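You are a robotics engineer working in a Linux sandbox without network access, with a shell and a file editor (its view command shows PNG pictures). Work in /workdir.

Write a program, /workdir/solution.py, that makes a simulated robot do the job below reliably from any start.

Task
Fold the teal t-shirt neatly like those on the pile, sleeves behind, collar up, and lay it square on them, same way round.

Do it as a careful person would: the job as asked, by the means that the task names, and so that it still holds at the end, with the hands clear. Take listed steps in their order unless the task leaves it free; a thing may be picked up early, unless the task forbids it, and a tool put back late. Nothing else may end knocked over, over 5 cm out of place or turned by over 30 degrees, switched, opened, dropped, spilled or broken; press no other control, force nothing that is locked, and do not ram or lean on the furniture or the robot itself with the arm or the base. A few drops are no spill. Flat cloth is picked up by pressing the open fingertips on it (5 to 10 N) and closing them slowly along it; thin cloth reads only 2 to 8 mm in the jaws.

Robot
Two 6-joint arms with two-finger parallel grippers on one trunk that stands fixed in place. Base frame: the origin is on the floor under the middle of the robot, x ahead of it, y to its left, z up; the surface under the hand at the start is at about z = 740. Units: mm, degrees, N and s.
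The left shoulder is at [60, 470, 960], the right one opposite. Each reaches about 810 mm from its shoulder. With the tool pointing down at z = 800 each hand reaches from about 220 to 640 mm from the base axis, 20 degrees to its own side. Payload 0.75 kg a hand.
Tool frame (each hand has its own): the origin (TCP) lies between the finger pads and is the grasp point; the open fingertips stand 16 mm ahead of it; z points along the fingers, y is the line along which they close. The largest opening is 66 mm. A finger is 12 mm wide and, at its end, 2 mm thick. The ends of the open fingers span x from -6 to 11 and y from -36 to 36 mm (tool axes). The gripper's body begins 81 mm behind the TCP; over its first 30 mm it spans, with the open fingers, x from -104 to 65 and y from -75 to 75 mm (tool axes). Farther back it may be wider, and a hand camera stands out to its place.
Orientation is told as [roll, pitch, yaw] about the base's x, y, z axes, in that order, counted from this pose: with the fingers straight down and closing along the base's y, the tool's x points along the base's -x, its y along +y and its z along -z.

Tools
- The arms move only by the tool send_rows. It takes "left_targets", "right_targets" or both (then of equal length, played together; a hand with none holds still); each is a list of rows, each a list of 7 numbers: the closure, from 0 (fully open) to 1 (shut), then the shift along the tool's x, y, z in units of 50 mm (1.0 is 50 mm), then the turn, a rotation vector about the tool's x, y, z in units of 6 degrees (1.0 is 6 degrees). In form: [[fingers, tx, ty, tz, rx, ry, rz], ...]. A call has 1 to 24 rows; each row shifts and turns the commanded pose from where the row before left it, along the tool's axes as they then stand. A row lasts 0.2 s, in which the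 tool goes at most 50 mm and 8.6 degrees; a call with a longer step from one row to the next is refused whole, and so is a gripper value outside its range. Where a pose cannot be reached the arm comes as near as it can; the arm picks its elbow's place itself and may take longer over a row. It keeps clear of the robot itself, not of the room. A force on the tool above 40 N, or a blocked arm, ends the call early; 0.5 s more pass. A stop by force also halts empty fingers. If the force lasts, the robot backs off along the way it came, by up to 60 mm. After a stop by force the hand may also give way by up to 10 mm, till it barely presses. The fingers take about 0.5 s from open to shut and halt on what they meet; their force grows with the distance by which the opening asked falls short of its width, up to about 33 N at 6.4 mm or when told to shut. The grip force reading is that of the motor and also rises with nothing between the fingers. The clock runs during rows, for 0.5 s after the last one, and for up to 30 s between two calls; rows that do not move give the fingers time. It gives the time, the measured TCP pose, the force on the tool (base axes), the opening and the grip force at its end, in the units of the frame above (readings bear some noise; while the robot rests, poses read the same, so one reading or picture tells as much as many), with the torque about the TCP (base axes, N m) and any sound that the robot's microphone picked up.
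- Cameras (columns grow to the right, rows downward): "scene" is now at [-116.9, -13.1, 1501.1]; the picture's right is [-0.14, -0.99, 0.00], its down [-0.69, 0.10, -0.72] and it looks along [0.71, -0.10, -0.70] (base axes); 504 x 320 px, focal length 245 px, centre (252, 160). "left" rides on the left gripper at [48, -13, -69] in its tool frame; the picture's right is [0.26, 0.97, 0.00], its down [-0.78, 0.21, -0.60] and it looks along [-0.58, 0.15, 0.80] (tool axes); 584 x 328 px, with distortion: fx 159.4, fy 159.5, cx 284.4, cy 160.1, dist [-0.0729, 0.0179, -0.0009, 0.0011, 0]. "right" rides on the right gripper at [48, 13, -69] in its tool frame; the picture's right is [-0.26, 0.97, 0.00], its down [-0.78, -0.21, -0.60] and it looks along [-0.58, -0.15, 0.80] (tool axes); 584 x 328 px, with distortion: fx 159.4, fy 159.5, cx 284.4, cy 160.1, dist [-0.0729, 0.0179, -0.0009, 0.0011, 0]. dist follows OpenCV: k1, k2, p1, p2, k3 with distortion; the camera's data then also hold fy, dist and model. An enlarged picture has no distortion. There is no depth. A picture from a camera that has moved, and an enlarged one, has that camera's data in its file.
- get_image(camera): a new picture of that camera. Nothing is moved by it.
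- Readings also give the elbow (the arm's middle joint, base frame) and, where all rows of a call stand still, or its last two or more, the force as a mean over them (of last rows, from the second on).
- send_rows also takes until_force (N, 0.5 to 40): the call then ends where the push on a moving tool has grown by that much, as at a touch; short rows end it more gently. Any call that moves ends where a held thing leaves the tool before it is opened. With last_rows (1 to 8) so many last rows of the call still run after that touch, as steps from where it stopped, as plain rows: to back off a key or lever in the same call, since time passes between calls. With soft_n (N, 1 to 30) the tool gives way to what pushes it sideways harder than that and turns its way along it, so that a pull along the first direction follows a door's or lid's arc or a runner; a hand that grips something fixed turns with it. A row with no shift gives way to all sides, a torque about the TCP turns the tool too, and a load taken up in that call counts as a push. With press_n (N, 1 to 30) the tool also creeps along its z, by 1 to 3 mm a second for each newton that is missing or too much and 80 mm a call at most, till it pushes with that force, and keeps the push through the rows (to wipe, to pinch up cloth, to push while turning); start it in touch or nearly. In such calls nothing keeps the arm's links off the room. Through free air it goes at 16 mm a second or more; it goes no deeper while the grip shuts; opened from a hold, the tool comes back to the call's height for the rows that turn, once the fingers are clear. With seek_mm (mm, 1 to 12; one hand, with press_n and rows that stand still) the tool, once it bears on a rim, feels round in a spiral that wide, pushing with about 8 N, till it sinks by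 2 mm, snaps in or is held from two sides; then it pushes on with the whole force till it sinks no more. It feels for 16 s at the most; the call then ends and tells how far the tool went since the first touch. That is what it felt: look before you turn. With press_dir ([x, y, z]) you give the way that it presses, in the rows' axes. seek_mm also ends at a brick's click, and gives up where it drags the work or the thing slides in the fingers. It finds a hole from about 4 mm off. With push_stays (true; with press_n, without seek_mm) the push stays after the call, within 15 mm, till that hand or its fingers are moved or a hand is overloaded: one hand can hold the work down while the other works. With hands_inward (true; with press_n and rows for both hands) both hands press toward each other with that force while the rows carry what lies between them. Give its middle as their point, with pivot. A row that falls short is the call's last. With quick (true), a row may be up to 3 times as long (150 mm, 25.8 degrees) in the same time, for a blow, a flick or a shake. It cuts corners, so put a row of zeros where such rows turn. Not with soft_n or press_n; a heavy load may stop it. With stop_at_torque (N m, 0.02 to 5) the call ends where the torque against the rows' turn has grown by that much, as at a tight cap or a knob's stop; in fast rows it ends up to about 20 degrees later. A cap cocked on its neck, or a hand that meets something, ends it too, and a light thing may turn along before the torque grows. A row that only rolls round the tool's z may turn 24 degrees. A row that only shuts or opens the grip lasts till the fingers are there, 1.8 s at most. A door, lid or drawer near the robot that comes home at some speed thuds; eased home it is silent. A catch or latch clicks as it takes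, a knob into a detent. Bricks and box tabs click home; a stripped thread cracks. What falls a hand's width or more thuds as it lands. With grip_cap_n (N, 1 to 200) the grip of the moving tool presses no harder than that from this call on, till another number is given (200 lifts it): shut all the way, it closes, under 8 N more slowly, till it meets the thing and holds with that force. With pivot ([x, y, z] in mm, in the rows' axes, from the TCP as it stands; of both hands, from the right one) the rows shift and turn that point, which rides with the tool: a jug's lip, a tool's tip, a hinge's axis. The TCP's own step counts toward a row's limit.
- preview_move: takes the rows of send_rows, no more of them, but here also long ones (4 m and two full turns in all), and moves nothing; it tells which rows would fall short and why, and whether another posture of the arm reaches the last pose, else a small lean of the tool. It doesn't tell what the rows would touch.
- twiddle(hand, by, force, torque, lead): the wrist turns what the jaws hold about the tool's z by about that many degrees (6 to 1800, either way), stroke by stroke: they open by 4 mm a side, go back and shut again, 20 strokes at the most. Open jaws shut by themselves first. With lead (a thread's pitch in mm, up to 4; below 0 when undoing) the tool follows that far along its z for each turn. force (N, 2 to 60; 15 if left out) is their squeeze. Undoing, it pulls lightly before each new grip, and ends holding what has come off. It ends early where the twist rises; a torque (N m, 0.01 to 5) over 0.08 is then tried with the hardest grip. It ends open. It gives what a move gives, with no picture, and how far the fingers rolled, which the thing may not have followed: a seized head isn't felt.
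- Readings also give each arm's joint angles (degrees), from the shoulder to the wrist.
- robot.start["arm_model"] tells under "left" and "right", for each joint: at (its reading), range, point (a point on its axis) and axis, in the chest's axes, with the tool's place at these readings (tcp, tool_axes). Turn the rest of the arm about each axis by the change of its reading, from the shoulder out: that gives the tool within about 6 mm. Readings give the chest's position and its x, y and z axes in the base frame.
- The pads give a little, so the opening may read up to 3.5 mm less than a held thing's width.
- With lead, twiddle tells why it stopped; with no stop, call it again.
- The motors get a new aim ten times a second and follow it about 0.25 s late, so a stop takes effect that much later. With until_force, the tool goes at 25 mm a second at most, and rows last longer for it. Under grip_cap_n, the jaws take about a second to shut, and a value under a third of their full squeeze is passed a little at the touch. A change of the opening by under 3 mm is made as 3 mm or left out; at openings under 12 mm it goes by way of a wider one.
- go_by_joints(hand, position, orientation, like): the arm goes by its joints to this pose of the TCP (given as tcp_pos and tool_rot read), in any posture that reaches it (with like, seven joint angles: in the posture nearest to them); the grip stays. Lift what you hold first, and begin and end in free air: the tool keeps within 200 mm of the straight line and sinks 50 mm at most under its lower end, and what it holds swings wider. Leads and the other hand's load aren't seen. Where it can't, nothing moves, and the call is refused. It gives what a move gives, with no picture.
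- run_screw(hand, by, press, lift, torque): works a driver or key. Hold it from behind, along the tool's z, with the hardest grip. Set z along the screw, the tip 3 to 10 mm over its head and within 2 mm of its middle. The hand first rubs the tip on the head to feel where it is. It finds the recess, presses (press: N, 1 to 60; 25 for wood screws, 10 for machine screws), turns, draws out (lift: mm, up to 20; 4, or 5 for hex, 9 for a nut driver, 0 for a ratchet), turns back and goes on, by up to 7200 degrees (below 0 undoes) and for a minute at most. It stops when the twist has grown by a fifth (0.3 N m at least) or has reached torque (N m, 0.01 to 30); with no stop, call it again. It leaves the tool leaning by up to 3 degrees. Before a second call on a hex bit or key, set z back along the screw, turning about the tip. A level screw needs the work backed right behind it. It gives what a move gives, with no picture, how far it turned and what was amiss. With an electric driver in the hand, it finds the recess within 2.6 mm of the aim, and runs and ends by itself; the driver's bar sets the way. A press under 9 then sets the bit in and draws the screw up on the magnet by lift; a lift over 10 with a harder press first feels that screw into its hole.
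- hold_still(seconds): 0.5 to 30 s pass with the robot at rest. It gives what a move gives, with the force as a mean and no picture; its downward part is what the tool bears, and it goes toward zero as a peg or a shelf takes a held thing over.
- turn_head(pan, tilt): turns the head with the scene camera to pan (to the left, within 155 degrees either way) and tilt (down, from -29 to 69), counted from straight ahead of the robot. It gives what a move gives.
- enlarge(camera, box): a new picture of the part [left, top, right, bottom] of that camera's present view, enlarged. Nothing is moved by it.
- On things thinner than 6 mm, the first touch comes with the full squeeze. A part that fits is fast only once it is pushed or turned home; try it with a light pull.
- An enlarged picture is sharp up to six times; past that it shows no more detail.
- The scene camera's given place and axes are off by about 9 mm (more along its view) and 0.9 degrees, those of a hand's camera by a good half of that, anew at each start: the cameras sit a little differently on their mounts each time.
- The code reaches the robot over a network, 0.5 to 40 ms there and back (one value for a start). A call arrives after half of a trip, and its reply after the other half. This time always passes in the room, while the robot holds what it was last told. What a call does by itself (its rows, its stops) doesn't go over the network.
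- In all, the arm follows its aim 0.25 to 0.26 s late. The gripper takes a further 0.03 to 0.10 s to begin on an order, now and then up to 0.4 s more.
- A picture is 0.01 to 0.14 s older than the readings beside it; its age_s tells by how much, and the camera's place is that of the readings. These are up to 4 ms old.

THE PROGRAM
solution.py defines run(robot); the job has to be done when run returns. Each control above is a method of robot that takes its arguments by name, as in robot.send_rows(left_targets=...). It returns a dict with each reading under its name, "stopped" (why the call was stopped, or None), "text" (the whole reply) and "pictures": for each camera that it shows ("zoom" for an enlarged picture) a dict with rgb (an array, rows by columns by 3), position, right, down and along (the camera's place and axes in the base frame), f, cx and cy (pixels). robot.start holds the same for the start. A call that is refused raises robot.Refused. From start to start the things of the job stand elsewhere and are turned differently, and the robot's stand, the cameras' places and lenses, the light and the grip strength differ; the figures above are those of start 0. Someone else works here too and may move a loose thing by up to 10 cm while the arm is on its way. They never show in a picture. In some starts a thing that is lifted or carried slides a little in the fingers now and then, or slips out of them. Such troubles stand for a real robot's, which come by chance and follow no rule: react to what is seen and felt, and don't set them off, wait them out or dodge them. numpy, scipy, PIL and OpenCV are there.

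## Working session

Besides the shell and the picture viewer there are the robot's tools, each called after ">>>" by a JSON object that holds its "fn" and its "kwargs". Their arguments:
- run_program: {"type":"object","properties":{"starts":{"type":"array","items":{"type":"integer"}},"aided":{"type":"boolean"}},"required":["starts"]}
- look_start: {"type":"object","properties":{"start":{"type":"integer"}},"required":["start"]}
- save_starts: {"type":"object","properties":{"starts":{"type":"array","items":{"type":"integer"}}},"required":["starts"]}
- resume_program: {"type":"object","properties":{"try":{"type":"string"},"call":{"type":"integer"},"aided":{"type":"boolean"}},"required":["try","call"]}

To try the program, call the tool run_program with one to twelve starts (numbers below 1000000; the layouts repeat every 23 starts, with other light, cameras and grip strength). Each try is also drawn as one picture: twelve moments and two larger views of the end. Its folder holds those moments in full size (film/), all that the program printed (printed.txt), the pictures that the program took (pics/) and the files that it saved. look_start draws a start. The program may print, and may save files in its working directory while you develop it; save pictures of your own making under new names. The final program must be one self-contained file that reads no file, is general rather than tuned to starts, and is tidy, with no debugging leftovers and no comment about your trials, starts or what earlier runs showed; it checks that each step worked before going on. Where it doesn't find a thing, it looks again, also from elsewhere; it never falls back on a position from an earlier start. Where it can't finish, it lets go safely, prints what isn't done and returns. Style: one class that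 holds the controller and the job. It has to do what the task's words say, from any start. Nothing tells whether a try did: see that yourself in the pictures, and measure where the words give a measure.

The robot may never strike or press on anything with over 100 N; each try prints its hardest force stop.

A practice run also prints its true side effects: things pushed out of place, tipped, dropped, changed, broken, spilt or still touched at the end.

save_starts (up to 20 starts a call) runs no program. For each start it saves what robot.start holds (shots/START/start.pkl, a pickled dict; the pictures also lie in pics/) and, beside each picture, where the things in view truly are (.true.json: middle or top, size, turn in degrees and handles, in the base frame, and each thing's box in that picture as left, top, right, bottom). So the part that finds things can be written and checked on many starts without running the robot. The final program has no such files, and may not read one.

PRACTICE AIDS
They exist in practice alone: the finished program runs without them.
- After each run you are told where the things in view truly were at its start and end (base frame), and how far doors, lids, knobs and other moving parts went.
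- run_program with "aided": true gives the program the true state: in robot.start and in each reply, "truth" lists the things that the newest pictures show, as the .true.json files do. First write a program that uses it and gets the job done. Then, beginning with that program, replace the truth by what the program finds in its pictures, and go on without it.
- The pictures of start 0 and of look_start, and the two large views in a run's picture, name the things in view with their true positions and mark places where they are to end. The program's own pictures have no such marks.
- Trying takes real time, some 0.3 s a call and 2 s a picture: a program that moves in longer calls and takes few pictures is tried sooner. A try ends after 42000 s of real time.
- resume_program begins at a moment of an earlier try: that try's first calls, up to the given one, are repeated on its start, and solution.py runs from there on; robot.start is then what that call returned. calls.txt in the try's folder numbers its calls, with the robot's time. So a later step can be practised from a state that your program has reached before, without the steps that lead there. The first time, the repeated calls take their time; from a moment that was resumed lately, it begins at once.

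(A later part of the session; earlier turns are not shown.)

```bash
cd /workdir && cat dev/src/a_head.py dev/src/b_move.py
```

```text
"""Folds the teal t-shirt and lays it on the pile of folded shirts.

Lengths are in mm and angles in degrees, in the base frame. A hand's place is that of its
fingertips. Left and right of the shirt are as seen with its front up and its collar far.
"""
import itertools
from contextlib import suppress
from types import SimpleNamespace
import time  #DEV

import cv2
import numpy as np
from scipy.ndimage import map_coordinates
from scipy.optimize import least_squares
from scipy.spatial.transform import Rotation

HANDS = ('left', 'right')
SIDE = {'left': 1., 'right': -1.}
SHOULDER = {'left': np.array([60., 470., 960.]), 'right': np.array([60., -470., 960.])}
PARK = {'left': np.array([300., 640., 1034.]), 'right': np.array([300., -640., 1034.])}
DOWN = np.diag([-1., 1., -1.])      # tool axes with the fingers straight down
TIP = 16.                           # from the TCP to the fingertips
WRIST = 216.                        # from the wrist to the fingertips
ARM = 606.                          # from the shoulder to the wrist, stretched out
JAWS = 66.
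GRIPPER = np.array(list(itertools.product((-104., 65.), (-75., 75.), (-97., -130.))))    # its body, from the fingertips
TABLE = 740.
NEAREST = 232.                      # fingertips stay this far ahead, clear of the robot's deck
HEAD_POSES = ((0., 50.), (-25., 55.), (25., 55.), (0., 62.))
MAP_ORIGIN = np.array([140., -620.])    # views from above: row = x, column = y, 1 mm a pixel
MAP_SHAPE = (760, 1240)
PILE_HEIGHT = 42.
PILE_SIZE = np.array([229., 189.])
PILE_GYRATION = 105.
STAND_OFF = 38.                     # from where a pushing hand comes down to where it meets the pile
PACKET_LEVEL = TABLE + PILE_HEIGHT + 18     # where the folded shirt is widest when it lies on the pile
BODY = 156.                         # half the width of the shirt's body
FOLD = 90.                          # from the shirt's centre line to each side fold
HEM = -293.                         # along the shirt, from the middle of its print
CREASE = -76.
COLLAR = 133.
SHOULDER_LINE = ((0, 40, 52, 132, 160), (COLLAR - 13, COLLAR - 8, COLLAR, COLLAR - 33, COLLAR - 42))


def run(robot):
    ShirtFolder(robot).run()


class ShirtFolder:
    def __init__(self, robot):
        self.robot = robot
        self.reply = robot.start
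        self.aim = {h: self.measured(h) for h in HANDS}
        self.opening = {h: JAWS for h in HANDS}
        self.yaw = {}                   # of each holding hand, from the line between the hands
        self.misses = 0
        self.ends = []                  # where the shirt was last let go, the newer tip first
        self.head = None
        self.overview = None
        self.mount = np.zeros(6)
        self.white = np.ones(3)
        self.table = np.ones(MAP_SHAPE, bool)
        self.near = NEAREST
        self.pile = None                # its middle and the azimuth of its collar
        self.home = None                # the same before it was first pushed
        self.t0 = time.time(); self.truth = []; self.shots = 0  #DEV

    def log(self, *a):  #DEV
        a = [np.round(v, 1).tolist() if isinstance(v, (np.ndarray, np.floating, float)) else v for v in a]  #DEV
        with open('log.txt', 'a') as f: print(f"[{self.reply['time_s']:.0f}s {time.time() - self.t0:.0f}r]", *a, file=f)  #DEV

    def say(self, tag):  #DEV
        self.log(tag, *[f"| {h[0]} {np.round(self.measured(h)[0]).astype(int).tolist()} err {np.round(self.measured(h)[0] - self.aim[h][0]).astype(int).tolist()} F {np.round(self.reply[h + '_contact_force']).astype(int).tolist()} w {self.reply[h + '_grip_width']} g {self.reply[h + '_gripper_force']:.0f}" for h in HANDS])  #DEV

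    def true(self, name):  #DEV
        return next(({k: np.array(v).tolist() for k, v in t.items() if k in ('centre', 'yaw', 'own_corners', 'neck', 'lies_open', 'top_z', 'corners')} for t in self.truth if name in t['name']), None)  #DEV

    def sketch(self, tag, view, points=(), lines=()):  #DEV
        im = np.clip(view * 215, 0, 255).astype(np.uint8)[:, :, ::-1].copy()  #DEV
        px = lambda p: tuple(int(v) for v in (np.asarray(p)[:2] - MAP_ORIGIN)[::-1])  #DEV
        for l in lines: cv2.polylines(im, [np.array([px(p) for p in l])], True, (0, 255, 255), 1)  #DEV
        for p in points: cv2.circle(im, px(p), 5, (0, 0, 255), -1)  #DEV
        self.shots += 1; cv2.imwrite(f'v{self.shots:02d}_{tag}.jpg', im[::-1, ::-1])  #DEV

    # ---------------------------------------------------------------- geometry

    @staticmethod
    def way(azimuth):
        return np.array([np.cos(np.radians(azimuth)), np.sin(np.radians(azimuth))])

    @staticmethod
    def azimuth(vector):
        return float(np.degrees(np.arctan2(vector[1], vector[0])))

    @staticmethod
    def wrap(angle, period=360.):
        return (angle + period / 2) % period - period / 2

    def frame(self, azimuth):
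        """Rows: the given direction and the one to its left."""
        return np.array([self.way(azimuth), self.way(azimuth + 90)])

    def tilt(self, toward, angle):
        """The turn that makes fingers which point down point toward an azimuth."""
        return Rotation.from_rotvec(np.array([*self.way(toward - 90), 0]) * np.radians(angle)).as_matrix()

    def tool(self, yaw, lean=0.):
        """Tool axes for jaws that close level and across the azimuth yaw."""
        return self.tilt(yaw, lean) @ Rotation.from_euler('z', yaw, degrees=True).as_matrix() @ DOWN

    @staticmethod
    def strain(hand, place, fingers):
        """How far the arm is past its limits with the fingers pointing these ways; below 0 it is at ease."""
        wrist = place - WRIST * fingers - SHOULDER[hand]
        level, length = np.linalg.norm(wrist[..., :2], axis=-1), np.linalg.norm(wrist, axis=-1)
        rise, elbow = np.degrees([np.arctan2(wrist[..., 2], level), np.arccos(np.minimum(1, length / ARM))])
        dip = np.degrees(np.arctan2(-fingers[..., 2], (fingers[..., :2] * wrist[..., :2]).sum(-1) / level))
        bend = dip + rise - elbow
        return np.max([length - ARM + 18, 4 * (12.5 - rise - elbow), 2 * (14 - bend), 2 * (bend - 120)], 0)

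    def gap(self, poses):
        """The room between the two grippers' bodies."""
        left, right = (place + GRIPPER @ axes.T for place, axes in (poses[h] for h in HANDS))
        ways = self.way(np.arange(0, 360, 5))
        return ((left[:, :2] @ ways).min(0) - (right[:, :2] @ ways).max(0)).max()

    def pose(self, hand, place, axes):
        """The asked pose, with the tool tilted from or toward the shoulder as far as the arm needs."""
        place, angles = np.array(place, float), np.arange(-45, 88)
        tilts = self.tilt(self.azimuth(place - SHOULDER[hand]), angles[:, None]) @ axes
        strain = np.maximum(self.strain(hand, place, tilts[..., 2]), 1000 * (tilts[:, 2, 2] + .05))
        return place, tilts[np.argmin(100 * strain.clip(0) + np.abs(angles))]

    # ---------------------------------------------------------------- moving

    def measured(self, hand):
        axes = Rotation.from_euler('xyz', self.reply[hand + '_tool_rot'], degrees=True).as_matrix() @ DOWN
        return np.array(self.reply[hand + '_tcp_pos']) + TIP * axes[:, 2], axes

    def move(self, *legs, step=48., rows=1, opening=None, gently=False, **options):
        """Goes through the legs, each a dict of hand: pose. False if the robot stopped early."""
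        hands = [h for h in HANDS if any(h in leg for leg in legs)]
        at = {h: (self.aim[h][0] - TIP * self.aim[h][1][:, 2], self.aim[h][1]) for h in hands}
        table = {h: [] for h in hands}
        for leg in legs:
            self.aim.update(leg)
            shift = {h: self.aim[h][0] - TIP * self.aim[h][1][:, 2] - at[h][0] for h in hands}
            turn = {h: Rotation.from_matrix(at[h][1].T @ self.aim[h][1]).as_rotvec() for h in hands}
            count = int(np.ceil(max(rows, *(np.linalg.norm(v) / step for v in shift.values()),
                                    *(np.degrees(np.linalg.norm(v)) / 8.4 / max(1, step / 50) for v in turn.values()))))
            for h, _ in itertools.product(hands, range(count)):
                place, axes = at[h]
                table[h].append(np.r_[axes.T @ shift[h] / 50, np.degrees(turn[h]) / 6] / count)
                at[h] = place + shift[h] / count, axes @ Rotation.from_rotvec(turn[h] / count).as_matrix()
        for h in hands:
            before, self.opening[h] = self.opening[h], self.opening[h] if opening is None else opening
            openings = np.linspace(before if gently else self.opening[h], self.opening[h], len(table[h]) + 1)[1:]
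            table[h] = np.c_[1 - openings / JAWS, table[h]].tolist()
        for first in range(0, len(table[hands[0]]), 24):
            self.reply = self.robot.send_rows(**{h + '_targets': table[h][first:first + 24] for h in hands}, **options)
            if self.reply['stopped'] or 'out of reach' in self.reply['text']:
                self.log('STOP', (self.reply['stopped'] or '')[:110], [l[:150] for l in self.reply['text'].split('\n') if 'out of reach' in l])  #DEV
                self.aim.update({h: self.measured(h) for h in hands})
                return False
        return True

    def shifted(self, hands, by):
        return {h: (self.aim[h][0] + by, self.aim[h][1]) for h in hands}

    def park(self, hands=HANDS):
        """Lifts the hands and takes them out of the camera's way."""
        raised = {h: self.pose(h, np.maximum(self.aim[h][0], [-np.inf, -np.inf, TABLE + 150]), self.aim[h][1]) for h in hands}
        self.move(raised, {h: (PARK[h], DOWN) for h in hands})
        for h in hands:
            with suppress(self.robot.Refused):
                self.reply = self.robot.go_by_joints(hand=h, position=(PARK[h] + [0, 0, TIP]).tolist(), orientation=[0, 0, 0])
                self.aim[h] = PARK[h], DOWN

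    def touch_down(self, goals, opening, force):
        """Sets the fingertips down at the goals, hand: (place, axes), and presses."""
        poses = {h: self.pose(h, *goal) for h, goal in goals.items()}
        self.move({h: self.pose(h, place + [0, 0, 130], axes) for h, (place, axes) in poses.items()},
                  {h: (place + [0, 0, 40], axes) for h, (place, axes) in poses.items()}, opening=opening)
        lag = {h: np.clip(self.aim[h][0] - self.measured(h)[0], -12, 12) * [1, 1, 0] for h in goals}
        self.move({h: (place + lag[h] + [0, 0, 7 + 14 * np.linalg.norm(axes[:2, 2])], axes) for h, (place, axes) in poses.items()}, rows=3)
        self.say('near')  #DEV
        for _ in range(6):
            heights = {h: self.measured(h)[0][2] for h in goals}
            self.move(self.shifted(goals, [0, 0, -2.5]), rows=3, press_n=force)
            for h in goals:
                place, axes = self.aim[h]
                self.aim[h] = place + axes[:, 2] * (self.measured(h)[0][2] - 2 - place[2]) / axes[2, 2], axes
            if all(heights[h] - self.measured(h)[0][2] < 4 for h in goals):
                break
        self.say('pressed')  #DEV
```

```bash
cd /workdir && cat dev/src/c_see.py
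```

```text
    # ---------------------------------------------------------------- seeing

    def camera(self, picture, mount=None):
        """The 3 x 4 matrix of a picture, corrected for how the camera sits on its mount."""
        mount = self.mount if mount is None else mount
        axes = np.array([picture[k] for k in ('right', 'down', 'along')], float)
        place = np.array(picture['position']) + mount[3:] @ axes
        axes = Rotation.from_rotvec(np.radians(mount[:3])).as_matrix() @ axes
        lens = np.array([[picture['f'], 0, picture['cx'] - .5], [0, picture['f'], picture['cy'] - .5], [0, 0, 1]])
        return lens @ np.c_[axes, -axes @ place]

    def pixels(self, picture, points, mount=None):
        matrix = self.camera(picture, mount)
        seen = np.asarray(points, float) @ matrix[:, :3].T + matrix[:, 3]
        return seen[..., :2] / seen[..., 2:]

    def turn_head(self, pan, tilt):
        if (pan, tilt) != self.head:
            self.head, self.reply = (pan, tilt), self.robot.turn_head(pan=pan, tilt=tilt)
        self.overview = self.robot.get_image(camera='scene')['pictures']['scene']

    def photograph(self, low, high, z=TABLE):
        """An enlarged picture of the level rectangle between two corners."""
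        spots = self.pixels(self.overview, [(x, y, z) for x in (low[0], high[0]) for y in (low[1], high[1])])
        size = self.overview['rgb'].shape[1::-1]
        box = [*np.clip(spots.min(0), 0, size), *np.clip(spots.max(0) + 1, 0, size)]
        reply = self.robot.enlarge(camera='scene', box=[int(v) for v in box])
        self.truth = reply.get('truth', [])  #DEV
        return reply['pictures']['zoom']

    def from_above(self, picture, z):
        """The picture laid onto the plane at height z, with the table's white as 1."""
        plane = np.array([[0, 1, MAP_ORIGIN[0]], [1, 0, MAP_ORIGIN[1]], [0, 0, z], [0, 0, 1]])
        view = cv2.warpPerspective(picture['rgb'], self.camera(picture) @ plane, MAP_SHAPE[::-1],
                                   flags=cv2.INTER_LINEAR | cv2.WARP_INVERSE_MAP)
        return (cv2.GaussianBlur(view, (0, 0), 1) / self.white).astype(np.float32)

    @staticmethod
    def disc(radius):
        return cv2.getStructuringElement(cv2.MORPH_ELLIPSE, (2 * radius + 1,) * 2)

    def blob(self, mask):
        """The largest patch of a mask, with its holes filled."""
        mask = cv2.morphologyEx(mask.astype(np.uint8), cv2.MORPH_OPEN, self.disc(2))
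        mask = cv2.morphologyEx(mask, cv2.MORPH_CLOSE, self.disc(3))
        outlines = cv2.findContours(mask, cv2.RETR_EXTERNAL, cv2.CHAIN_APPROX_NONE)[0]
        return cv2.drawContours(np.zeros_like(mask), sorted(outlines, key=cv2.contourArea)[-1:], -1, 1, -1) > 0

    @staticmethod
    def points(mask):
        return np.argwhere(mask) + MAP_ORIGIN

    @staticmethod
    def holds(mask, points):
        """Whether the mask is set at each of the points."""
        index = np.clip(np.round(np.asarray(points) - MAP_ORIGIN).astype(int), 0, np.subtract(MAP_SHAPE, 1))
        return mask[index[..., 0], index[..., 1]]

    @staticmethod
    def teal(view):
        red, green, blue = np.moveaxis(view, -1, 0)
        return (red < .8 * green) & (blue > .92 * green) & (blue < 1.4 * green + .02) & (green > .025)

    @staticmethod
    def colourfulness(view):
        return 1 - view.min(-1) / (view.max(-1) + 1e-3)

    def survey_table(self):
        """Takes the table's colour and outline; returns where it is bare."""
        self.white = np.ones(3)
        view = self.from_above(self.overview, TABLE)
        self.white = np.median(view[160:620, 170:1070].reshape(-1, 3), 0)
        view = cv2.GaussianBlur(view / self.white, (0, 0), 3)
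        bare = (self.colourfulness(view) < .1) & (view[..., 1] > .55)
        bare[:int(NEAREST - MAP_ORIGIN[0]) - 10] = False
        bare = cv2.morphologyEx(bare.astype(np.uint8), cv2.MORPH_OPEN, self.disc(15)) > 0
        left, top, width, height = cv2.boundingRect(self.blob(bare).astype(np.uint8))
        self.near = max(NEAREST, top + MAP_ORIGIN[0] + 8)
        self.table = np.zeros(MAP_SHAPE, bool)
        self.table[top * (self.near > NEAREST + 15):top + height, left:left + width] = True
        self.log('table', top + MAP_ORIGIN[0], top + height + MAP_ORIGIN[0], left + MAP_ORIGIN[1], left + width + MAP_ORIGIN[1], self.white)  #DEV
        return bare & self.table

    def sight_fingertip(self, hand):
        """Where the shut fingertips are and where a picture shows them, if it does."""
        place, axes = self.measured(hand)
        picture = self.photograph(place[:2] - 70, place[:2] + 70, place[2])
        expected, behind = self.pixels(picture, [place, place - 40 * axes[:, 2]])
        scale = np.linalg.norm(expected - behind)
        image = cv2.GaussianBlur(picture['rgb'], (0, 0), 1) / self.white
        dark = (image[..., 1] < .68 * np.percentile(image[..., 1], 75)) & (self.colourfulness(image) < .25)
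        finger = np.argwhere(self.blob(dark))[:, ::-1]
        finger = finger[np.linalg.norm(finger - expected, axis=1) < 1.6 * scale]
        if len(finger) < 200:
            return None
        ahead = finger @ (expected - behind) / scale
        seen = finger[ahead > ahead.max() - 3].mean(0)
        return (picture, place, seen, scale / 40) if np.linalg.norm(seen - expected) < 1.3 * scale else None

    def calibrate(self):
        """Finds how the head camera sits on its mount from the sight of the fingertips."""
        self.turn_head(*HEAD_POSES[0])
        room = cv2.distanceTransform(self.survey_table().astype(np.uint8), cv2.DIST_L2, 5)
        eye, z = np.array(self.overview['position']), TABLE + 95
        spots = {h: [] for h in HANDS}
        for h, wish in itertools.product(HANDS, ((290, 300), (520, 330), (500, 90))):
            grid = np.array([(x, SIDE[h] * y) for x in range(280, 560, 20) for y in range(60, 420, 20)], float)
            backdrop = eye[:2] + (grid - eye[:2]) * (eye[2] - TABLE) / (eye[2] - z)
            cost = np.linalg.norm(grid * [1, SIDE[h]] - wish, axis=1) + 20 * np.maximum(0, 60 - self.holds(room, backdrop))
            spots[h].append([*grid[np.argmin(cost)], z])
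        sights = []
        for pair in zip(*spots.values()):
            self.move({h: self.pose(h, spot, self.tool(-90 * SIDE[h], 25)) for h, spot in zip(HANDS, pair)}, opening=0)
            sights += filter(None, map(self.sight_fingertip, HANDS))

        def misfit(mount):
            errors = [(self.pixels(picture, place, mount) - seen) / scale / 3 for picture, place, seen, scale in sights]
            return np.concatenate([*errors, mount[:3] / .7, mount[3:] / 6])

        self.mount = least_squares(misfit, np.zeros(6), loss='soft_l1').x
        self.log('mount', self.mount, 'res', misfit(self.mount)[:-6] * 3)  #DEV
        self.park()

    def search(self, name, colours, z):
        """A close view from above of the thing with these colours, and its mask. The head tries several angles."""
        for head in HEAD_POSES:
            self.turn_head(*head)
            points = self.points(self.blob(colours(self.from_above(self.overview, z)) & self.table))
            if len(points) > 8000:
                picture = self.photograph(points.min(0) - 35, points.max(0) + 35, z)
                self.picture = picture  #DEV
                view = self.from_above(picture, z)
                mask = self.blob(colours(view) & self.table)
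                if mask.sum() > 8000:
                    return view, mask
        raise RuntimeError(f'{name} is not to be seen')

    def rectangle(self, points):
        """Middle, azimuth of the longer side, and (length, width) of the rectangle around points."""
        middle, size, azimuth = cv2.minAreaRect(points.astype(np.float32))
        return np.array(middle), azimuth + 90 * (size[1] > size[0]), np.array(sorted(size)[::-1])
```

```bash
cd /workdir && cat dev/src/d_pile.py
```

```text
    # ---------------------------------------------------------------- the pile

    def find_pile(self):
        """Looks where the pile lies. A view in which it is partly hidden doesn't count."""
        view, pile = self.search('the pile', lambda view: (self.colourfulness(view) > .35) & ~self.teal(view) & (view.max(-1) > .2),
                                 TABLE + PILE_HEIGHT - 9)
        tint = view / (view.sum(-1, keepdims=True) + 1e-3)
        alike = np.linalg.norm(tint - np.median(tint[pile], 0), axis=-1) < .12
        top = self.blob(alike & pile)
        middle, azimuth, size = self.rectangle(self.points(top))
        printed = self.points(top & ~alike)
        if len(printed) and (printed.mean(0) - middle) @ self.way(azimuth) > 0:
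            azimuth = self.wrap(azimuth + 180)
        if self.pile is None or np.abs(size + 9 - PILE_SIZE).max() < 16:
            self.pile = middle + 5 * self.way(azimuth), azimuth
        self.log('pile', self.pile[0], self.pile[1], size, self.true('red'), self.true('blue'))  #DEV

    def on_pile(self, places):
        """Places as lengths along and across the pile, from its middle."""
        return (places - self.pile[0]) @ self.frame(self.pile[1]).T

    def ground(self, place):
        """The place with the height of what the shirt lies on there."""
        return np.append(place, TABLE + PILE_HEIGHT * np.all(np.abs(self.on_pile(place)) < PILE_SIZE / 2 + 15))

    def lane(self, half=145.):
        """The y at which a shirt that is held twice this wide stays clear of the pile."""
        return max(60., self.pile[0][1] + np.abs(self.frame(self.pile[1])[:, 1]) @ PILE_SIZE / 2 + 32 + max(half, 145))

    def can_push(self, contacts, headings, shirt):
        """Whether the right hand has reach and room at each place, and at the one behind it where it would come down."""
        places = np.array([contacts, contacts - STAND_OFF * self.way(headings).T])
        reach = np.linalg.norm(places - SHOULDER['right'][:2], axis=-1)
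        room = places[..., 0] - 50 * np.cos(np.radians(headings)).clip(0) > NEAREST + 10
        free = shirt is None or self.beyond(shirt, places.reshape(-1, 2)).reshape(2, -1) > 45
        return room & free & (reach < 640) & (reach > 190) & self.holds(self.table, places)

    def plan_push(self, cost, shirt, for_good):
        """The arc, pushed from one of the pile's sides, that lowers the cost most: contacts, headings, and the pile after it.

        Unless the pile is moved for good, the arc must be one that can be pushed the other way too.
        """
        middle, azimuth = self.pile
        best = cost(middle[None], np.array([azimuth]))[0] - 4, None
        for quarter, drift, bend in itertools.product(range(4), np.linspace(-.15, .15, 7), np.linspace(-.24, .24, 25)):
            depth, half = PILE_SIZE[::-1] / 2 if quarter % 2 else PILE_SIZE / 2
            turning, drifting = -PILE_GYRATION ** 2 * np.radians(bend), -depth * drift
            if abs(turning + drifting) > half - 45:
                continue
            turns = azimuth + bend * np.arange(10., 280., 5.)
            headings = turns + 90 * quarter
            ahead, left = self.way(headings).T, self.way(headings + 90).T
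            middles = middle + np.cumsum(ahead + drift * left, 0) * 5 + 5 * (ahead[0] + drift * left[0])
            contacts = middles - (depth + 7) * ahead + np.clip(turning + drifting, 60 - half, half - 60) * left
            opposite = middles + (depth + 7) * ahead + np.clip(turning - drifting, 60 - half, half - 60) * left
            pushing, starting = self.can_push(contacts, headings, shirt)
            allowed = np.logical_and.accumulate(pushing) & starting[0] & (for_good | self.can_push(opposite, headings + 180, None).all(0))
            costs = np.where(allowed, cost(middles, turns) + 20 * abs(drift) + 20 * abs(bend) + 6 * (quarter == 2), np.inf)
            last = int(np.argmin(costs))
            if costs[last] < best[0]:
                best = costs[last], (contacts[:last + 1], headings[:last + 1], (middles[last], turns[last]))
        return best[1]

    def push(self, contacts, headings):
        """Pushes low on the pile's side with the right hand's spread fingertips."""
        hand, halfway = 'right', len(contacts) // 2
        off = self.wrap(headings[halfway] - self.azimuth(contacts[halfway] - SHOULDER[hand][:2]))
        tools = [self.tool(heading, 22) if abs(off) <= 90 else self.tool(heading + 180, -26) for heading in headings]
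        self.touch_down({hand: ([*(contacts[0] - STAND_OFF * self.way(headings[0])), TABLE], tools[0])}, JAWS, 2)
        level = self.measured(hand)[0][2] + 3
        self.move(self.shifted([hand], [0, 0, 9]))
        stops = list(zip(contacts + 5 * self.way(headings).T, tools))[::-4][::-1]
        for stage in [stops[first:first + 3] for first in range(0, len(stops), 3)] + [stops[-1:]]:
            lag = np.clip(self.aim[hand][0] - self.measured(hand)[0], -15, 15)
            self.move(*[{hand: self.pose(hand, [*place, level] + lag, axes)} for place, axes in stage], step=25)
            self.say('pushing')  #DEV
        self.say('pushed')  #DEV
        self.move({hand: self.pose(hand, self.aim[hand][0] + [*(-35 * self.way(headings[-1])), 15], tools[-1])})
        self.park([hand])

    def move_pile(self, cost, enough, find, shirt, for_good):
        """Pushes the pile, keeping off the shirt, until it lies well enough; returns the number of pushes."""
        for pushes in range(6):
            plan = None if enough(*self.pile) else self.plan_push(cost, shirt, for_good)
            if plan is None:
                return pushes
            self.home = self.home or self.pile
            contacts, headings, self.pile = plan
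            self.log('push', contacts[0], contacts[-1], headings[0], headings[-1], *self.pile)  #DEV
            self.push(contacts, headings)
            find()
        return 6

    def out_of_reach(self, middles, azimuths):
        """By how much a pile lies too far off for folding a shirt onto it with both hands."""
        def at(along, across):
            return middles + along * self.way(azimuths).T + across * self.way(azimuths + 90).T

        return np.max([np.linalg.norm(at(-90, -113) - SHOULDER['left'][:2], axis=-1) - 790,
                       np.linalg.norm(at(72, 78) - SHOULDER['right'][:2], axis=-1) - 705,
                       self.near - at(-90, 78)[..., 0], 3 * (np.abs(self.wrap(azimuths + 25)) - 35)], 0)

    def displacement(self, middles, azimuths):
        middle, azimuth = self.home or self.pile
        return np.hypot(np.linalg.norm(middles - middle, axis=-1), 1.6 * self.wrap(azimuths - azimuth))

    def fetch_pile(self, shirt):
        """Pushes the pile up beside the shirt, where both hands reach all of it. True if it was pushed."""
        rim = np.array([(along, across) for along in (-1, -.5, 0, .5, 1) for across in (-1, 1)]) * PILE_SIZE / 2

        def cost(middles, azimuths):
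            rims = middles + rim[:, :1, None] * self.way(azimuths).T + rim[:, 1:, None] * self.way(azimuths + 90).T
            room = self.beyond(shirt, rims.reshape(-1, 2)).reshape(len(rim), -1).min(0)
            return (np.maximum(0, self.out_of_reach(middles, azimuths) + 20) + 2 * np.maximum(0, 20 - room)
                    + .1 * self.displacement(middles, azimuths))

        self.find_pile()
        pushes = self.move_pile(cost, lambda *pile: self.out_of_reach(*pile) < 0, self.find_pile, shirt, for_good=False)
        if self.out_of_reach(*self.pile) > 25:
            raise RuntimeError('the pile cannot be brought within reach of both hands')
        return pushes > 0

    def return_pile(self, find, shirt=None):
        """Pushes the pile back to where it lay. True if it is there."""
        self.move_pile(self.displacement, lambda *pile: self.displacement(*pile) < 24, find, shirt, for_good=True)
        return self.displacement(*self.pile) < 42
```

```bash
cd /workdir && cat dev/src/e_shirt.py dev/src/f_hold.py
```

```text
    # ---------------------------------------------------------------- seeing the shirt

    def look(self, z=TABLE + 4):
        """The shirt from above: its points, the distance from its outline, and the points of its print."""
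        view, mask = self.search('the teal t-shirt', self.teal, z)
        points = self.points(mask)
        inside = cv2.distanceTransform(mask.astype(np.uint8), cv2.DIST_L2, 5)
        outside = cv2.distanceTransform((~mask).astype(np.uint8), cv2.DIST_L2, 5)
        printed = (view[..., 0] > 1.9 * np.median(view[..., 0][mask])) & (view[..., 0] > .75 * view[..., 1]) & (inside > 6)
        shirt = SimpleNamespace(view=view, mask=mask, points=points, distance=outside - inside, print_mask=printed,
                                printed=self.points(printed), front_up=printed.sum() > 2500)
        self.shots += 1; import pickle; pickle.dump((self.picture, self.mount, self.white, self.true('teal'), z), open(f'look{self.shots:02d}.pkl', 'wb'))  #DEV
        self.log('look', self.shots, 'area', len(points), 'print', len(shirt.printed), self.true('teal'))  #DEV
        return shirt

    @staticmethod
    def beyond(shirt, places):
        """How far outside the shirt's outline each place is; negative inside."""
        return map_coordinates(shirt.distance, (np.atleast_2d(places) - MAP_ORIGIN).T, order=1, mode='nearest')

    def edge(self, shirt, start, azimuth):
        """Where a line from a place on the shirt leaves it."""
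        line = start + np.arange(500)[:, None] * self.way(azimuth)
        return line[np.argmax(self.beyond(shirt, line) > 0)]

    def fit(self, shirt, end):
        """Lays the outline of a smooth shirt, whose lower edge lies about at end, over the seen one."""
        across = np.linspace(-135, 135, 11)
        top = np.c_[np.interp(np.abs(.9 * across), *SHOULDER_LINE), .9 * across]

        def gaps(pose):
            sides = [(along, side) for side in (BODY, -BODY) for along in np.arange(end + 15, max(end + 30, -75), 30)]
            marks = np.vstack([top, np.c_[np.full(11, pose[3]), across], sides])
            found = self.beyond(shirt, pose[:2] + marks @ self.frame(pose[2]))
            if end > HEM:       # the hem may show beyond the shoulders
                found[:11] -= found[:11].clip(top[:, 0] - COLLAR, 0)
            return found

        def misfit(pose):
            astray = (shirt.printed.mean(0) - pose[:2]) / 1.5 if len(shirt.printed) > 300 else np.zeros(2)
            return np.r_[gaps(pose), astray, (pose[3] - end) / 10]

        guesses = [[*(shirt.points.mean(0) - (COLLAR + end) / 2 * self.way(azimuth)), azimuth, end] for azimuth in range(-180, 180, 30)]
        best = min((least_squares(misfit, guess, loss='soft_l1', f_scale=6, x_scale=[1, 1, .3, 1], max_nfev=25) for guess in guesses),
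                   key=lambda result: result.cost).x
        errors = np.abs(gaps(best))
        self.log('fit', best, 'mean', errors.mean(), *[np.round(v).astype(int).tolist() for v in np.split(gaps(best), [11, 22])])  #DEV
        return SimpleNamespace(origin=best[:2], azimuth=self.wrap(best[2]), end=best[3], worst=errors.max(), mean=errors.mean())

    def tips(self, shirt):
        """The corners and flaps that stick out of the shirt: rows of x, y and how far they do."""
        radius = min(55, -.75 * shirt.distance.min())
        proud = (cv2.distanceTransform((shirt.distance > -radius).astype(np.uint8), cv2.DIST_L2, 5) - radius) * shirt.mask
        count, labels = cv2.connectedComponents((proud > 4).astype(np.uint8))
        patches = [labels == label for label in range(1, count)]
        return np.array([[*np.average(self.points(patch), 0, proud[patch] ** 2), proud[patch].max()] for patch in patches]).reshape(-1, 3)

    def depth(self):
        """How far from an edge to pinch; it varies after a miss."""
        return 17 + self.misses % 3 * 5

    def inset(self, shirt, place, hand):
        """The nearest place deep enough inside the outline to pinch, within the hand's reach if that is close."""
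        deep = self.points(shirt.distance <= max(-self.depth(), shirt.distance.min() + 3))
        deep = deep[deep[:, 0] >= min(self.near + 6, deep[:, 0].max())]
        far = np.linalg.norm(deep - SHOULDER[hand][:2], axis=1) > 698
        return deep[np.argmin(np.linalg.norm(deep - place, axis=1) + 35 * far)]

    def packet(self):
        """The shirt on the pile, with the middle and azimuth of the rectangle around it."""
        packet = self.look(PACKET_LEVEL)
        packet.middle, azimuth, _ = self.rectangle(packet.points)
        packet.azimuth = self.pile[1] + self.wrap(azimuth - self.pile[1], 90)
        self.log('packet', packet.middle, packet.azimuth, self.true('red'), self.true('blue'))  #DEV
        return packet

    def faults(self, packet):
        """What is wrong with the shirt as it lies on the pile."""
        placed = self.on_pile(packet.points)
        points, printed = ((places - packet.middle) @ self.frame(packet.azimuth).T for places in (packet.points, packet.printed))
        size = np.ptp(points, axis=0)
        sides = [[self.edge(packet, packet.middle + step * self.way(packet.azimuth + turn + 90), packet.azimuth + turn)
                  for step in range(-70, 71, 10)] for turn in (90, 180, 270)]
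        sticking_out = max(size[turn % 180 // 90] / 2 - np.median((side - packet.middle) @ self.way(packet.azimuth + turn))
                           for turn, side in zip((90, 180, 270), sides))
        shade = np.log(cv2.GaussianBlur(packet.view[..., 2], (0, 0), 2) + 1e-3)
        plain = (packet.distance < -16) & (cv2.dilate(packet.print_mask.astype(np.uint8), self.disc(14)) == 0)
        wrinkles = np.abs(shade - cv2.GaussianBlur(shade, (0, 0), 6))[plain].mean()
        checks = {'its size is not that of the pile': np.abs(size - PILE_SIZE).max() > 23,
                  'its edges are off those of the pile': np.abs([placed.max(0) - PILE_SIZE / 2, placed.min(0) + PILE_SIZE / 2]).max() > 22,
                  'it is not square': len(points) < .83 * size.prod() or abs(packet.azimuth - self.pile[1]) > 9,
                  'a part sticks out': sticking_out > 15,
                  'it is wrinkled': wrinkles > .0225,
                  'its front is not in the middle on top': len(printed) < 2800 or np.abs(printed.mean(0) - [-25, 0]).max() > 21}
        self.log('faults', size, 'edges', placed.min(0) + PILE_SIZE / 2, placed.max(0) - PILE_SIZE / 2, 'fill', 100 * len(points) / size.prod(), 'out', sticking_out, 'wr', wrinkles * 1000, 'print', len(printed), printed.mean(0), [k for k, v in checks.items() if v])  #DEV
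        return [fault for fault, found in checks.items() if found]

    # ---------------------------------------------------------------- holding cloth

    def stances(self, hand, place, ridge=0., weight=0.):
        """The tool axes with which a hand can pinch at a place, each with a cost for leaning and missing the ridge."""
        outward = self.azimuth(place - SHOULDER[hand])
        found = []
        for off, lean in itertools.product(np.arange(-90, 90, 7.5), range(0, 43, 3)):
            axes = self.tool(outward + self.wrap(ridge + off - outward, 180), lean)
            if self.strain(hand, place - [0, 0, 8], axes[:, 2]) <= -2:
                found.append((lean ** 2 / 30 + weight * abs(off), axes))
        return found

    def stand(self, places, ridge, weight):
        """The best poses for pinching at places, hand: (x, y, z), that keep the grippers apart; or None."""
        choices = itertools.product(*(self.stances(h, place, ridge, weight) for h, place in places.items()))
        for choice in sorted(choices, key=lambda choice: sum(cost for cost, _ in choice)):
            poses = {h: (place, axes) for (h, place), (_, axes) in zip(places.items(), choice)}
            if len(poses) == 1 or self.gap(poses) > 22:
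                return poses
        return None

    def holding(self):
        return [h for h in HANDS if self.opening[h] == 0 and self.reply[h + '_grip_width'] > 1.1]

    def pinch(self, poses, force=6, opening=46, draw=9):
        """Presses the open fingertips on the cloth and shuts them. False, with the hands parked, if they miss it.

        A leaning hand tends to skid as it shuts, so it is drawn back a little.
        """
        self.log('pinch', *[np.r_[p[:2], self.azimuth(a[:, 1]) - 90, np.degrees(np.arccos(min(1, -a[2, 2])))] for p, a in poses.values()])  #DEV
        self.touch_down(poses, opening, force)
        if opening > 46:
            self.move(self.shifted(poses, [0, 0, 0]), rows=7, opening=14, gently=True, press_n=force)
        shut = {h: (self.aim[h][0] + [*(-draw * axes[:2, 2]), -1], self.aim[h][1]) for h, (_, axes) in poses.items()}
        for _ in range(3):
            if self.move(shut, opening=0, press_n=force):
                break
        self.say('pinched')  #DEV
        self.move(self.shifted(poses, [0, 0, 4]), rows=3)
        self.say('eased')  #DEV
        self.yaw = {h: self.azimuth(axes[:, 1]) - 90 - self.bar()[3] for h, (_, axes) in poses.items()}
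        if len(self.holding()) == len(poses):
            return True
        self.misses += 1
        self.release()
        return False

    def release(self):
        for _ in range(3):
            if self.move(self.shifted(HANDS, [0, 0, 2]), rows=3, opening=28):
                break
        self.move({h: self.pose(h, place - 50 * axes[:, 2] + [0, 0, 25], axes) for h, (place, axes) in self.aim.items()})
        self.park()
        self.ends = []

    def bar(self):
        """The line between the hands: x, y, z of its middle, its azimuth and half its length."""
        left, right = (self.aim[h][0] for h in HANDS)
        return np.array([*(left + right) / 2, self.azimuth(left - right), np.linalg.norm((left - right)[:2]) / 2])

    def carry(self, *stops, step=46., steady=None, **options):
        """Takes the bar through stops, each a dict of what changes. True if both hands still hold."""
        sag = {h: np.clip(self.aim[h][0][2] - self.measured(h)[0][2], 0, 30) for h in HANDS}
        now, legs = self.bar() - [0, 0, np.mean(list(sag.values())), 0, 0], []
        for stop in stops:
            change = np.array([stop.get(name, value) for name, value in zip(('x', 'y', 'z', 'azimuth', 'half'), now)]) - now
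            change[3] = self.wrap(change[3])
            way = np.linalg.norm(change[:3]) + abs(np.radians(change[3])) * now[4] + abs(change[4])
            count = int(np.ceil(max(way / step, abs(change[3]) / 7, 1)))
            for x, y, z, azimuth, half in now + np.outer(np.arange(1, count + 1) / count, change):
                for lean in range(0, 46, 3):
                    poses = {h: self.pose(h, [*([x, y] + SIDE[h] * half * self.way(azimuth)), z + sag[h]],
                                          self.tilt(azimuth, -SIDE[h] * lean) @ self.tool(azimuth + self.yaw[h])) for h in HANDS}
                    if self.gap(poses) > 26:
                        break
                if steady:
                    poses = self.steady_poses({h: poses[h][0] for h in HANDS}, azimuth, *steady)
                legs.append(poses)
            now = now + change
        done = self.move(*legs, step=49.5, **options)
        self.say('carried')  #DEV
        return done and len(self.holding()) == 2

    def steady_poses(self, places, azimuth, along, across):
        a, b = (v.reshape(-1, 1) for v in np.meshgrid(np.arange(-70, 71, 4), np.arange(-68, 69, 4)))
        options = []
        for h in HANDS:
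            axes = self.tilt(azimuth + 90, b) @ self.tilt(azimuth, a) @ self.tool(azimuth + self.yaw[h])
            low = places[h][2] + (axes[:, 2] @ GRIPPER.T).min(1)
            cost = ((1 if h == 'left' else .3) * (a[:, 0] - along * (h == 'left')) ** 2 + (.15 if h == 'left' else .5) * (b[:, 0] - across) ** 2
                    + 500 * self.strain(h, places[h], axes[..., 2]).clip(0) + 200 * (TABLE + 70 - low).clip(0))
            options.append([(cost[i], axes[i]) for i in np.argsort(cost)[:1 if h == 'left' else 900]])
        for (_, left), (_, right) in itertools.product(*options):
            poses = {'left': (places['left'], left), 'right': (places['right'], right)}
            if self.gap(poses) > 24:
                break
        return poses

    def stretch(self, least, most):
        """Draws the hands apart until the cloth between them is taut, which it hardly is below least."""
        for attempt in range(4):
            before, azimuth = dict(self.aim), self.bar()[3]
            self.carry({'half': most}, step=15, until_force=7)
            outward = np.append(self.way(azimuth), 0)
            gains = [(self.aim[h][0] - before[h][0]) @ outward for h in HANDS]
            self.aim = {h: (before[h][0] + gain * outward, self.aim[h][1]) for h, gain in zip(HANDS, gains)}
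            self.log('taut', self.bar()[4])  #DEV
            if len(self.holding()) < 2 or self.bar()[4] > least or attempt and gains[0] - gains[1] < 12:
                break
        return len(self.holding()) == 2

    def set_down(self):
        """Lays down whatever is still held, drawing it out along the table, and lets go."""
        holding = self.holding()
        if len(holding) == 2:
            self.carry({'z': TABLE + 400}, {'x': 280, 'y': self.lane(), 'azimuth': 90}, {'x': 520, 'z': TABLE + 14})
        elif holding:
            hand, other = holding[0], HANDS[holding[0] == 'left']
            place, axes = self.aim[hand][0], self.tool(self.azimuth(self.aim[hand][1][:, 1]) - 90)
            self.move(self.shifted([other], [0, 90 * SIDE[other], 60]), opening=28)
            self.park([other])
            path = np.vstack([np.linspace(place, [*place[:2], TABLE + 480], 7)[1:],
                              np.linspace([*place[:2], TABLE + 480], [320, 170, TABLE + 480], 7)[1:],
                              np.linspace([320, 170, TABLE + 440], [520, self.lane() - 60, TABLE + 30], 12)])
            self.move(*[{hand: self.pose(hand, place, axes)} for place in path])
        self.release()

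    def let_go(self, laid):
        """Lets go where the hands are if the shirt was laid, else sets it down first."""
        if laid:
            self.release()
        else:
            self.set_down()
        return laid
```

```bash
cd /workdir && cat dev/src/g_job.py
```

```text
    # ---------------------------------------------------------------- shaking the shirt out

    def pairs(self, shirt, flat):
        """Places for both hands to hang the shirt by, the most promising first, each pair with its kind.

        Hung by its hem or by its sleeves a shirt falls smooth. Where neither shows, one end of the last
        hold is paired with a tip that then hung free, which leads from corner to corner.
        """
        def either_way(*places):
            return [(dict(zip(hands, places)), 'tips') for hands in (HANDS, HANDS[::-1])]

        def outermost(direction):
            return shirt.points[np.argmax(shirt.points @ direction)]

        ahead, left = self.frame(flat.azimuth)
        if flat.mean < 9 and flat.end < HEM + 18:
            hem = [flat.origin + flat.end * ahead + SIDE[h] * BODY * (left if shirt.front_up else -left) for h in HANDS]
            yield dict(zip(HANDS, hem)), 'hem'
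            yield dict(zip(HANDS[::-1], hem)), 'crossed hem'
        if flat.mean < 9 and flat.end < HEM + 90:
            yield from either_way(outermost(.3 * ahead + left), outermost(.3 * ahead - left))
        hem = [outermost([-1, SIDE[h]]) for h in HANDS]
        straight = np.abs(self.beyond(shirt, np.linspace(*hem, 12)) + 18).max() < 36
        if straight and abs(np.linalg.norm(hem[0] - hem[1]) - 2 * BODY) < 40 and len(shirt.points) > 68000:
            yield dict(zip(HANDS, hem)), 'hem'
        tips = self.tips(shirt)
        if self.ends:
            aside = np.abs((tips[:, :2] - self.ends[0]) @ self.way(self.azimuth(self.ends[1] - self.ends[0]) + 90))
            for tip, end in itertools.product(tips[np.argsort(-aside - 3 * tips[:, 2])][:2, :2], self.ends):
                if min(np.linalg.norm(tip - self.ends, axis=1)) > 90:
                    yield from either_way(tip, end)
        tips = tips[tips[:, 2] > 8]
        if len(tips) < 2:
            tips = np.array([[*outermost(self.way(azimuth)), 0] for azimuth in range(0, 360, 15)])
        if len(shirt.points) < 50000:
            yield {h: tips[np.argmax(SIDE[h] * tips[:, 1] - .35 * tips[:, 0] + 2 * tips[:, 2].clip(0, 25)), :2] for h in HANDS}, 'tips'
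        apart = np.linalg.norm(tips[:, None, :2] - tips[:, :2], axis=-1) + tips[:, 2] + tips[:, 2:]
        yield from either_way(*tips[list(np.unravel_index(np.argmax(apart), apart.shape)), :2])

    def grasp(self, shirt, pair, kind):
        """Poses for pinching the shirt just inside a pair of places, or None."""
        places = {h: self.ground(self.inset(shirt, place, h)) for h, place in pair.items()}
        across = places['left'] - places['right']
        if across[1] < -60 or np.linalg.norm(across) < 120:
            return None
        return self.stand(places, self.azimuth(across) - 90 * (kind != 'tips'), .4)

    def pull(self, shirt, pair):
        """Pulls the one of two places that is worse to get at toward where its hand reaches well."""
        places = dict(zip(HANDS, sorted(pair.values(), key=lambda place: -place[1])))
        needy = max(HANDS, key=lambda h: np.linalg.norm(places[h] - SHOULDER[h][:2]))
        goal = np.array([400, self.lane() + (160 if needy == 'left' else -90)])
        for place in np.linspace(places[needy], goal, 12):
            hand = min(HANDS, key=lambda h: np.linalg.norm(place - SHOULDER[h][:2]))
            place = self.ground(self.inset(shirt, place, hand))
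            poses = self.stand({hand: place}, 0, 0)
            if poses:
                by = goal - place[:2]
                by *= min(1, 130 / np.linalg.norm(by))
                if self.pinch(poses):
                    self.move(*[{hand: self.pose(hand, place + [*share * by, height], poses[hand][1])}
                                for share, height in ((.2, 30), (.5, 35), (.8, 30), (1, 14))], step=30)
                    self.release()
                return

    def hang(self, poses, kind):
        """Pinches the shirt, hangs it up and stretches it. False, with the hands parked, if that fails."""
        if not self.pinch(poses):
            return False
        raised = {'x': 380, 'y': self.lane(), 'z': TABLE + 440, 'azimuth': 90, 'half': self.bar()[4] + 4}
        if self.carry({'x': 400, 'z': TABLE + 220}, raised) and self.stretch(*((210, 260) if kind == 'tips' else (130, 156))):
            return True
        return self.let_go(False)

    def lay_out(self, away):
        """Draws the hanging shirt out over the table, away from the robot or toward it. True if that went well."""
        half = self.bar()[4] - 3
        drop = float(np.interp(half, [160, 215], [395, 285]))
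        y = self.lane(half)
        if away:
            first, last = 200, min(300 + drop, 60 + np.sqrt(705 ** 2 - (y - half + 470) ** 2))
        else:
            first, last = min(700, 60 + np.sqrt(750 ** 2 - (y - half + 470) ** 2)), self.near + 32
        ahead = np.sign(last - first)
        return (self.carry({'x': first, 'y': y, 'z': TABLE + drop + 35, 'half': half})
                and self.carry({'z': TABLE + drop + 5}, {'x': last - 35 * ahead, 'z': TABLE + 30}, {'x': last, 'z': TABLE + 10}))

    def change_hands(self):
        """Sets the held hem down crosswise and hangs the shirt up again with each hand at the other's corner."""
        y = max(-40, self.lane() - 135)
        laid = self.carry({'x': 400, 'y': 190, 'z': TABLE + 400, 'azimuth': 0, 'half': self.bar()[4] - 3},
                          {'z': TABLE + 190 - y}, {'y': y + 30, 'z': TABLE + 30}, {'y': y, 'z': TABLE + 10})
        pair = {h: self.aim[other][0][:2] for h, other in zip(HANDS, HANDS[::-1])}
        poses = self.let_go(laid) and self.grasp(self.look(), pair, 'hem')
        return poses and self.hang(poses, 'hem')

    def shake_out(self, shirt, flat):
        """Takes the shirt a step nearer to lying smooth, with its front up and its collar far."""
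        for pair, kind in self.pairs(shirt, flat):
            poses = self.grasp(shirt, pair, kind)
            if poses:
                break
        else:
            self.pull(shirt, pair)
            return
        self.log('shake', kind, pair, len(self.ends))  #DEV
        if self.hang(poses, kind) and (kind != 'crossed hem' or self.change_hands()):
            laid = self.lay_out(away=kind == 'tips')
            ends = [self.aim[h][0][:2] for h in pair]
            self.ends = ends if self.let_go(laid) else []

    def take_off(self):
        """Lifts the shirt off the pile by its collar end and sets it down on the table."""
        place = self.inset(self.look(PACKET_LEVEL - 8), self.pile[0] + 100 * self.way(self.pile[1]), 'right')
        poses = self.stand({'right': self.ground(place)}, self.pile[1], .2)
        if poses and self.pinch(poses):
            self.set_down()

    # ---------------------------------------------------------------- folding

    def crease_grasp(self, shirt, flat):
        """Poses at both ends of the cross crease; None unless the shirt lies smooth, front up and collar far."""
        if not (shirt.front_up and abs(flat.azimuth) < 20 and flat.mean < 5.5 and flat.worst < 22 and flat.end < HEM + 18):
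            return None
        ahead, left = self.frame(flat.azimuth)
        below = flat.origin + (CREASE - 30) * ahead         # clear of the sleeves
        places = {h: self.edge(shirt, below, flat.azimuth + 90 * SIDE[h]) + 30 * ahead - (self.depth() + 1) * SIDE[h] * left for h in HANDS}
        return self.stand({h: np.append(place, TABLE) for h, place in places.items()}, flat.azimuth + 90, 1)

    def fold_across(self, poses):
        """Hangs the shirt from its middle and lays it down with the hem half under and the collar to the right."""
        def short(way, height):
            return dict(zip('xy', [max(402, self.near + 155), 193] - way * self.way(80)), z=TABLE + height, azimuth=-10)

        if self.pinch(poses):
            self.let_go(self.carry({'z': TABLE + 120}, {'x': 420, 'y': 50, 'z': TABLE + 290, 'azimuth': 70})
                        and self.stretch(138, 160)
                        and self.carry({**short(305, 275), 'half': self.bar()[4] - 3})
                        and self.carry(short(305, 215), short(215, 172), short(45, 40), short(0, 12), step=35))

    def side_grasp(self, shirt, halved):
        """Poses at both ends of the left fold line; None unless the shirt lies neatly halved with its collar to the right."""
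        if not (shirt.front_up and abs(halved.azimuth + 98) < 22 and halved.mean < 4.5 and halved.worst < 22 and abs(halved.end - CREASE) < 26):
            return None
        ahead, left = self.frame(halved.azimuth)
        line = halved.origin + FOLD * left
        places = {'left': self.edge(shirt, line, halved.azimuth + 180) + (self.depth() - 1) * ahead,
                  'right': line + (COLLAR - 26 - self.depth()) * ahead}
        return self.stand({h: np.append(place, TABLE) for h, place in places.items()}, halved.azimuth, 1.5)

    def fold_onto_pile(self, poses, halved):
        """Hangs the halved shirt from its left fold line and lays it on the pile with both sides under. True if it did."""
        left, right = (poses[h][0][:2] for h in HANDS)
        along = ((left + right) / 2 - halved.origin) @ self.way(halved.azimuth) - (COLLAR + halved.end) / 2 + 10
        half = np.linalg.norm(left - right) / 2

        def over(across, height):
            middle, azimuth = self.pile
            return dict(zip('xy', middle + np.array([along, across]) @ self.frame(azimuth)),
                        z=TABLE + PILE_HEIGHT + height, azimuth=azimuth + 180)

        if not self.pinch(poses, 8, 62):
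            return False
        held = self.carry({'x': 420, 'z': TABLE + 150}, {'x': 420, 'y': 100, 'z': TABLE + 375, 'azimuth': 90})
        self.aim = {h: (np.append(self.measured(h)[0][:2], place[2]), axes) for h, (place, axes) in self.aim.items()}
        held = held and self.carry({'half': half + 10}, step=15)
        self.truth = self.robot.enlarge(camera='scene', box=[170, 70, 300, 200]).get('truth', []); self.log('hanging', half, self.true('teal'))  #DEV
        self.find_pile()

        def snap(tag):
            picture = self.photograph(self.pile[0] - [170, 170], self.pile[0] + [220, 260], TABLE + 90)
            cv2.imwrite(f'lay_{tag}.jpg', picture['rgb'][:, :, ::-1])

        back = [[(-60, 124), (15, 56), (32, 42), (70, 22)]]
        tests = [('comb', [[(240, 295)], [(190, 200), (0, 200)], [(-113, 200)], [(-113, 145)], [(-60, 124), (-20, 88)], [(32, 42), (70, 22)]]),
                 ('plain', [[(75, 320)], [(58, 298), (-48, 208), (-113, 145)], *back]),
                 ('deep', [[(250, 295)], [(215, 205), (120, 140)], [(20, 145)], [(-113, 190), (-113, 140)], *back]),
                 ('drag', [[(150, 310)], [(80, 220), (-80, 195), (-113, 145)], *back]),
                 ('comb170', [[(240, 295)], [(190, 190), (-113, 170), (-113, 125)], [(-60, 110), (15, 56), (32, 42), (70, 22)]]),
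                 ('comb2', [[(240, 295)], [(190, 200), (-113, 200), (-113, 145)], *back])]
        for name, path in tests:
            self.log('test', name)
            for k, stops in enumerate(path):
                self.carry(*[over(*stop) for stop in stops], step=30 if k else 46, steady=(-22, 35))
                if name in ('comb', 'deep'):
                    snap(f'{name}{k}')
                    self.log('state', name, k, self.true('teal'), self.true('red'))
            self.faults(self.packet())
            if name != 'comb2':
                self.carry(over(45, 150), over(75, 300), steady=(-22, 35))
        self.release()
        return True

    def fold(self):
        """Works the shirt from however it lies until it is laid on the pile, looking before each step."""
        for _ in range(8):
            shirt = self.look()
            if self.beyond(shirt, self.pile[0]) < 50:
                self.take_off()
                continue
            halved, flat = self.fit(shirt, CREASE), self.fit(shirt, HEM)
            if poses := self.side_grasp(shirt, halved):
                if not self.fetch_pile(shirt) and self.fold_onto_pile(poses, halved):
                    return
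            elif poses := self.crease_grasp(shirt, flat):
                self.fold_across(poses)
            else:
                self.find_pile()
                self.shake_out(shirt, flat)
        raise RuntimeError('the t-shirt could not be folded')

    # ---------------------------------------------------------------- the job

    def job(self):
        """Folds the shirt, again if it comes out badly, and puts the pile back. Returns what is left wrong."""
        self.park()
        self.calibrate()
        self.find_pile()
        for _ in range(1):
            self.fold()
            packet = self.packet()
            faults = self.faults(packet)
            if not faults:
                break
        offset, turn = self.frame(packet.azimuth) @ (self.pile[0] - packet.middle), self.pile[1] - packet.azimuth

        def follow_pile():
            seen = self.packet()
            self.pile = seen.middle + offset @ self.frame(seen.azimuth), seen.azimuth + turn

        back = True or self.return_pile(follow_pile)
        return [f'the t-shirt is on the pile, but {fault}' for fault in faults] + ['the pile is not back in its place'] * (not back)

    def run(self):
        self.variant = int(self.robot.start['left_tcp_pos'][0] * 10) // 4 % 2; self.log('variant', self.variant)  #DEV
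        try:
            undone = self.job()
        except (RuntimeError, self.robot.Refused) as trouble:
            undone = [str(trouble)]
            with suppress(RuntimeError, self.robot.Refused):
                self.set_down()
                if self.home:
                    self.return_pile(self.find_pile, self.look())
        for what in undone:
            print('Not done:', what)
```

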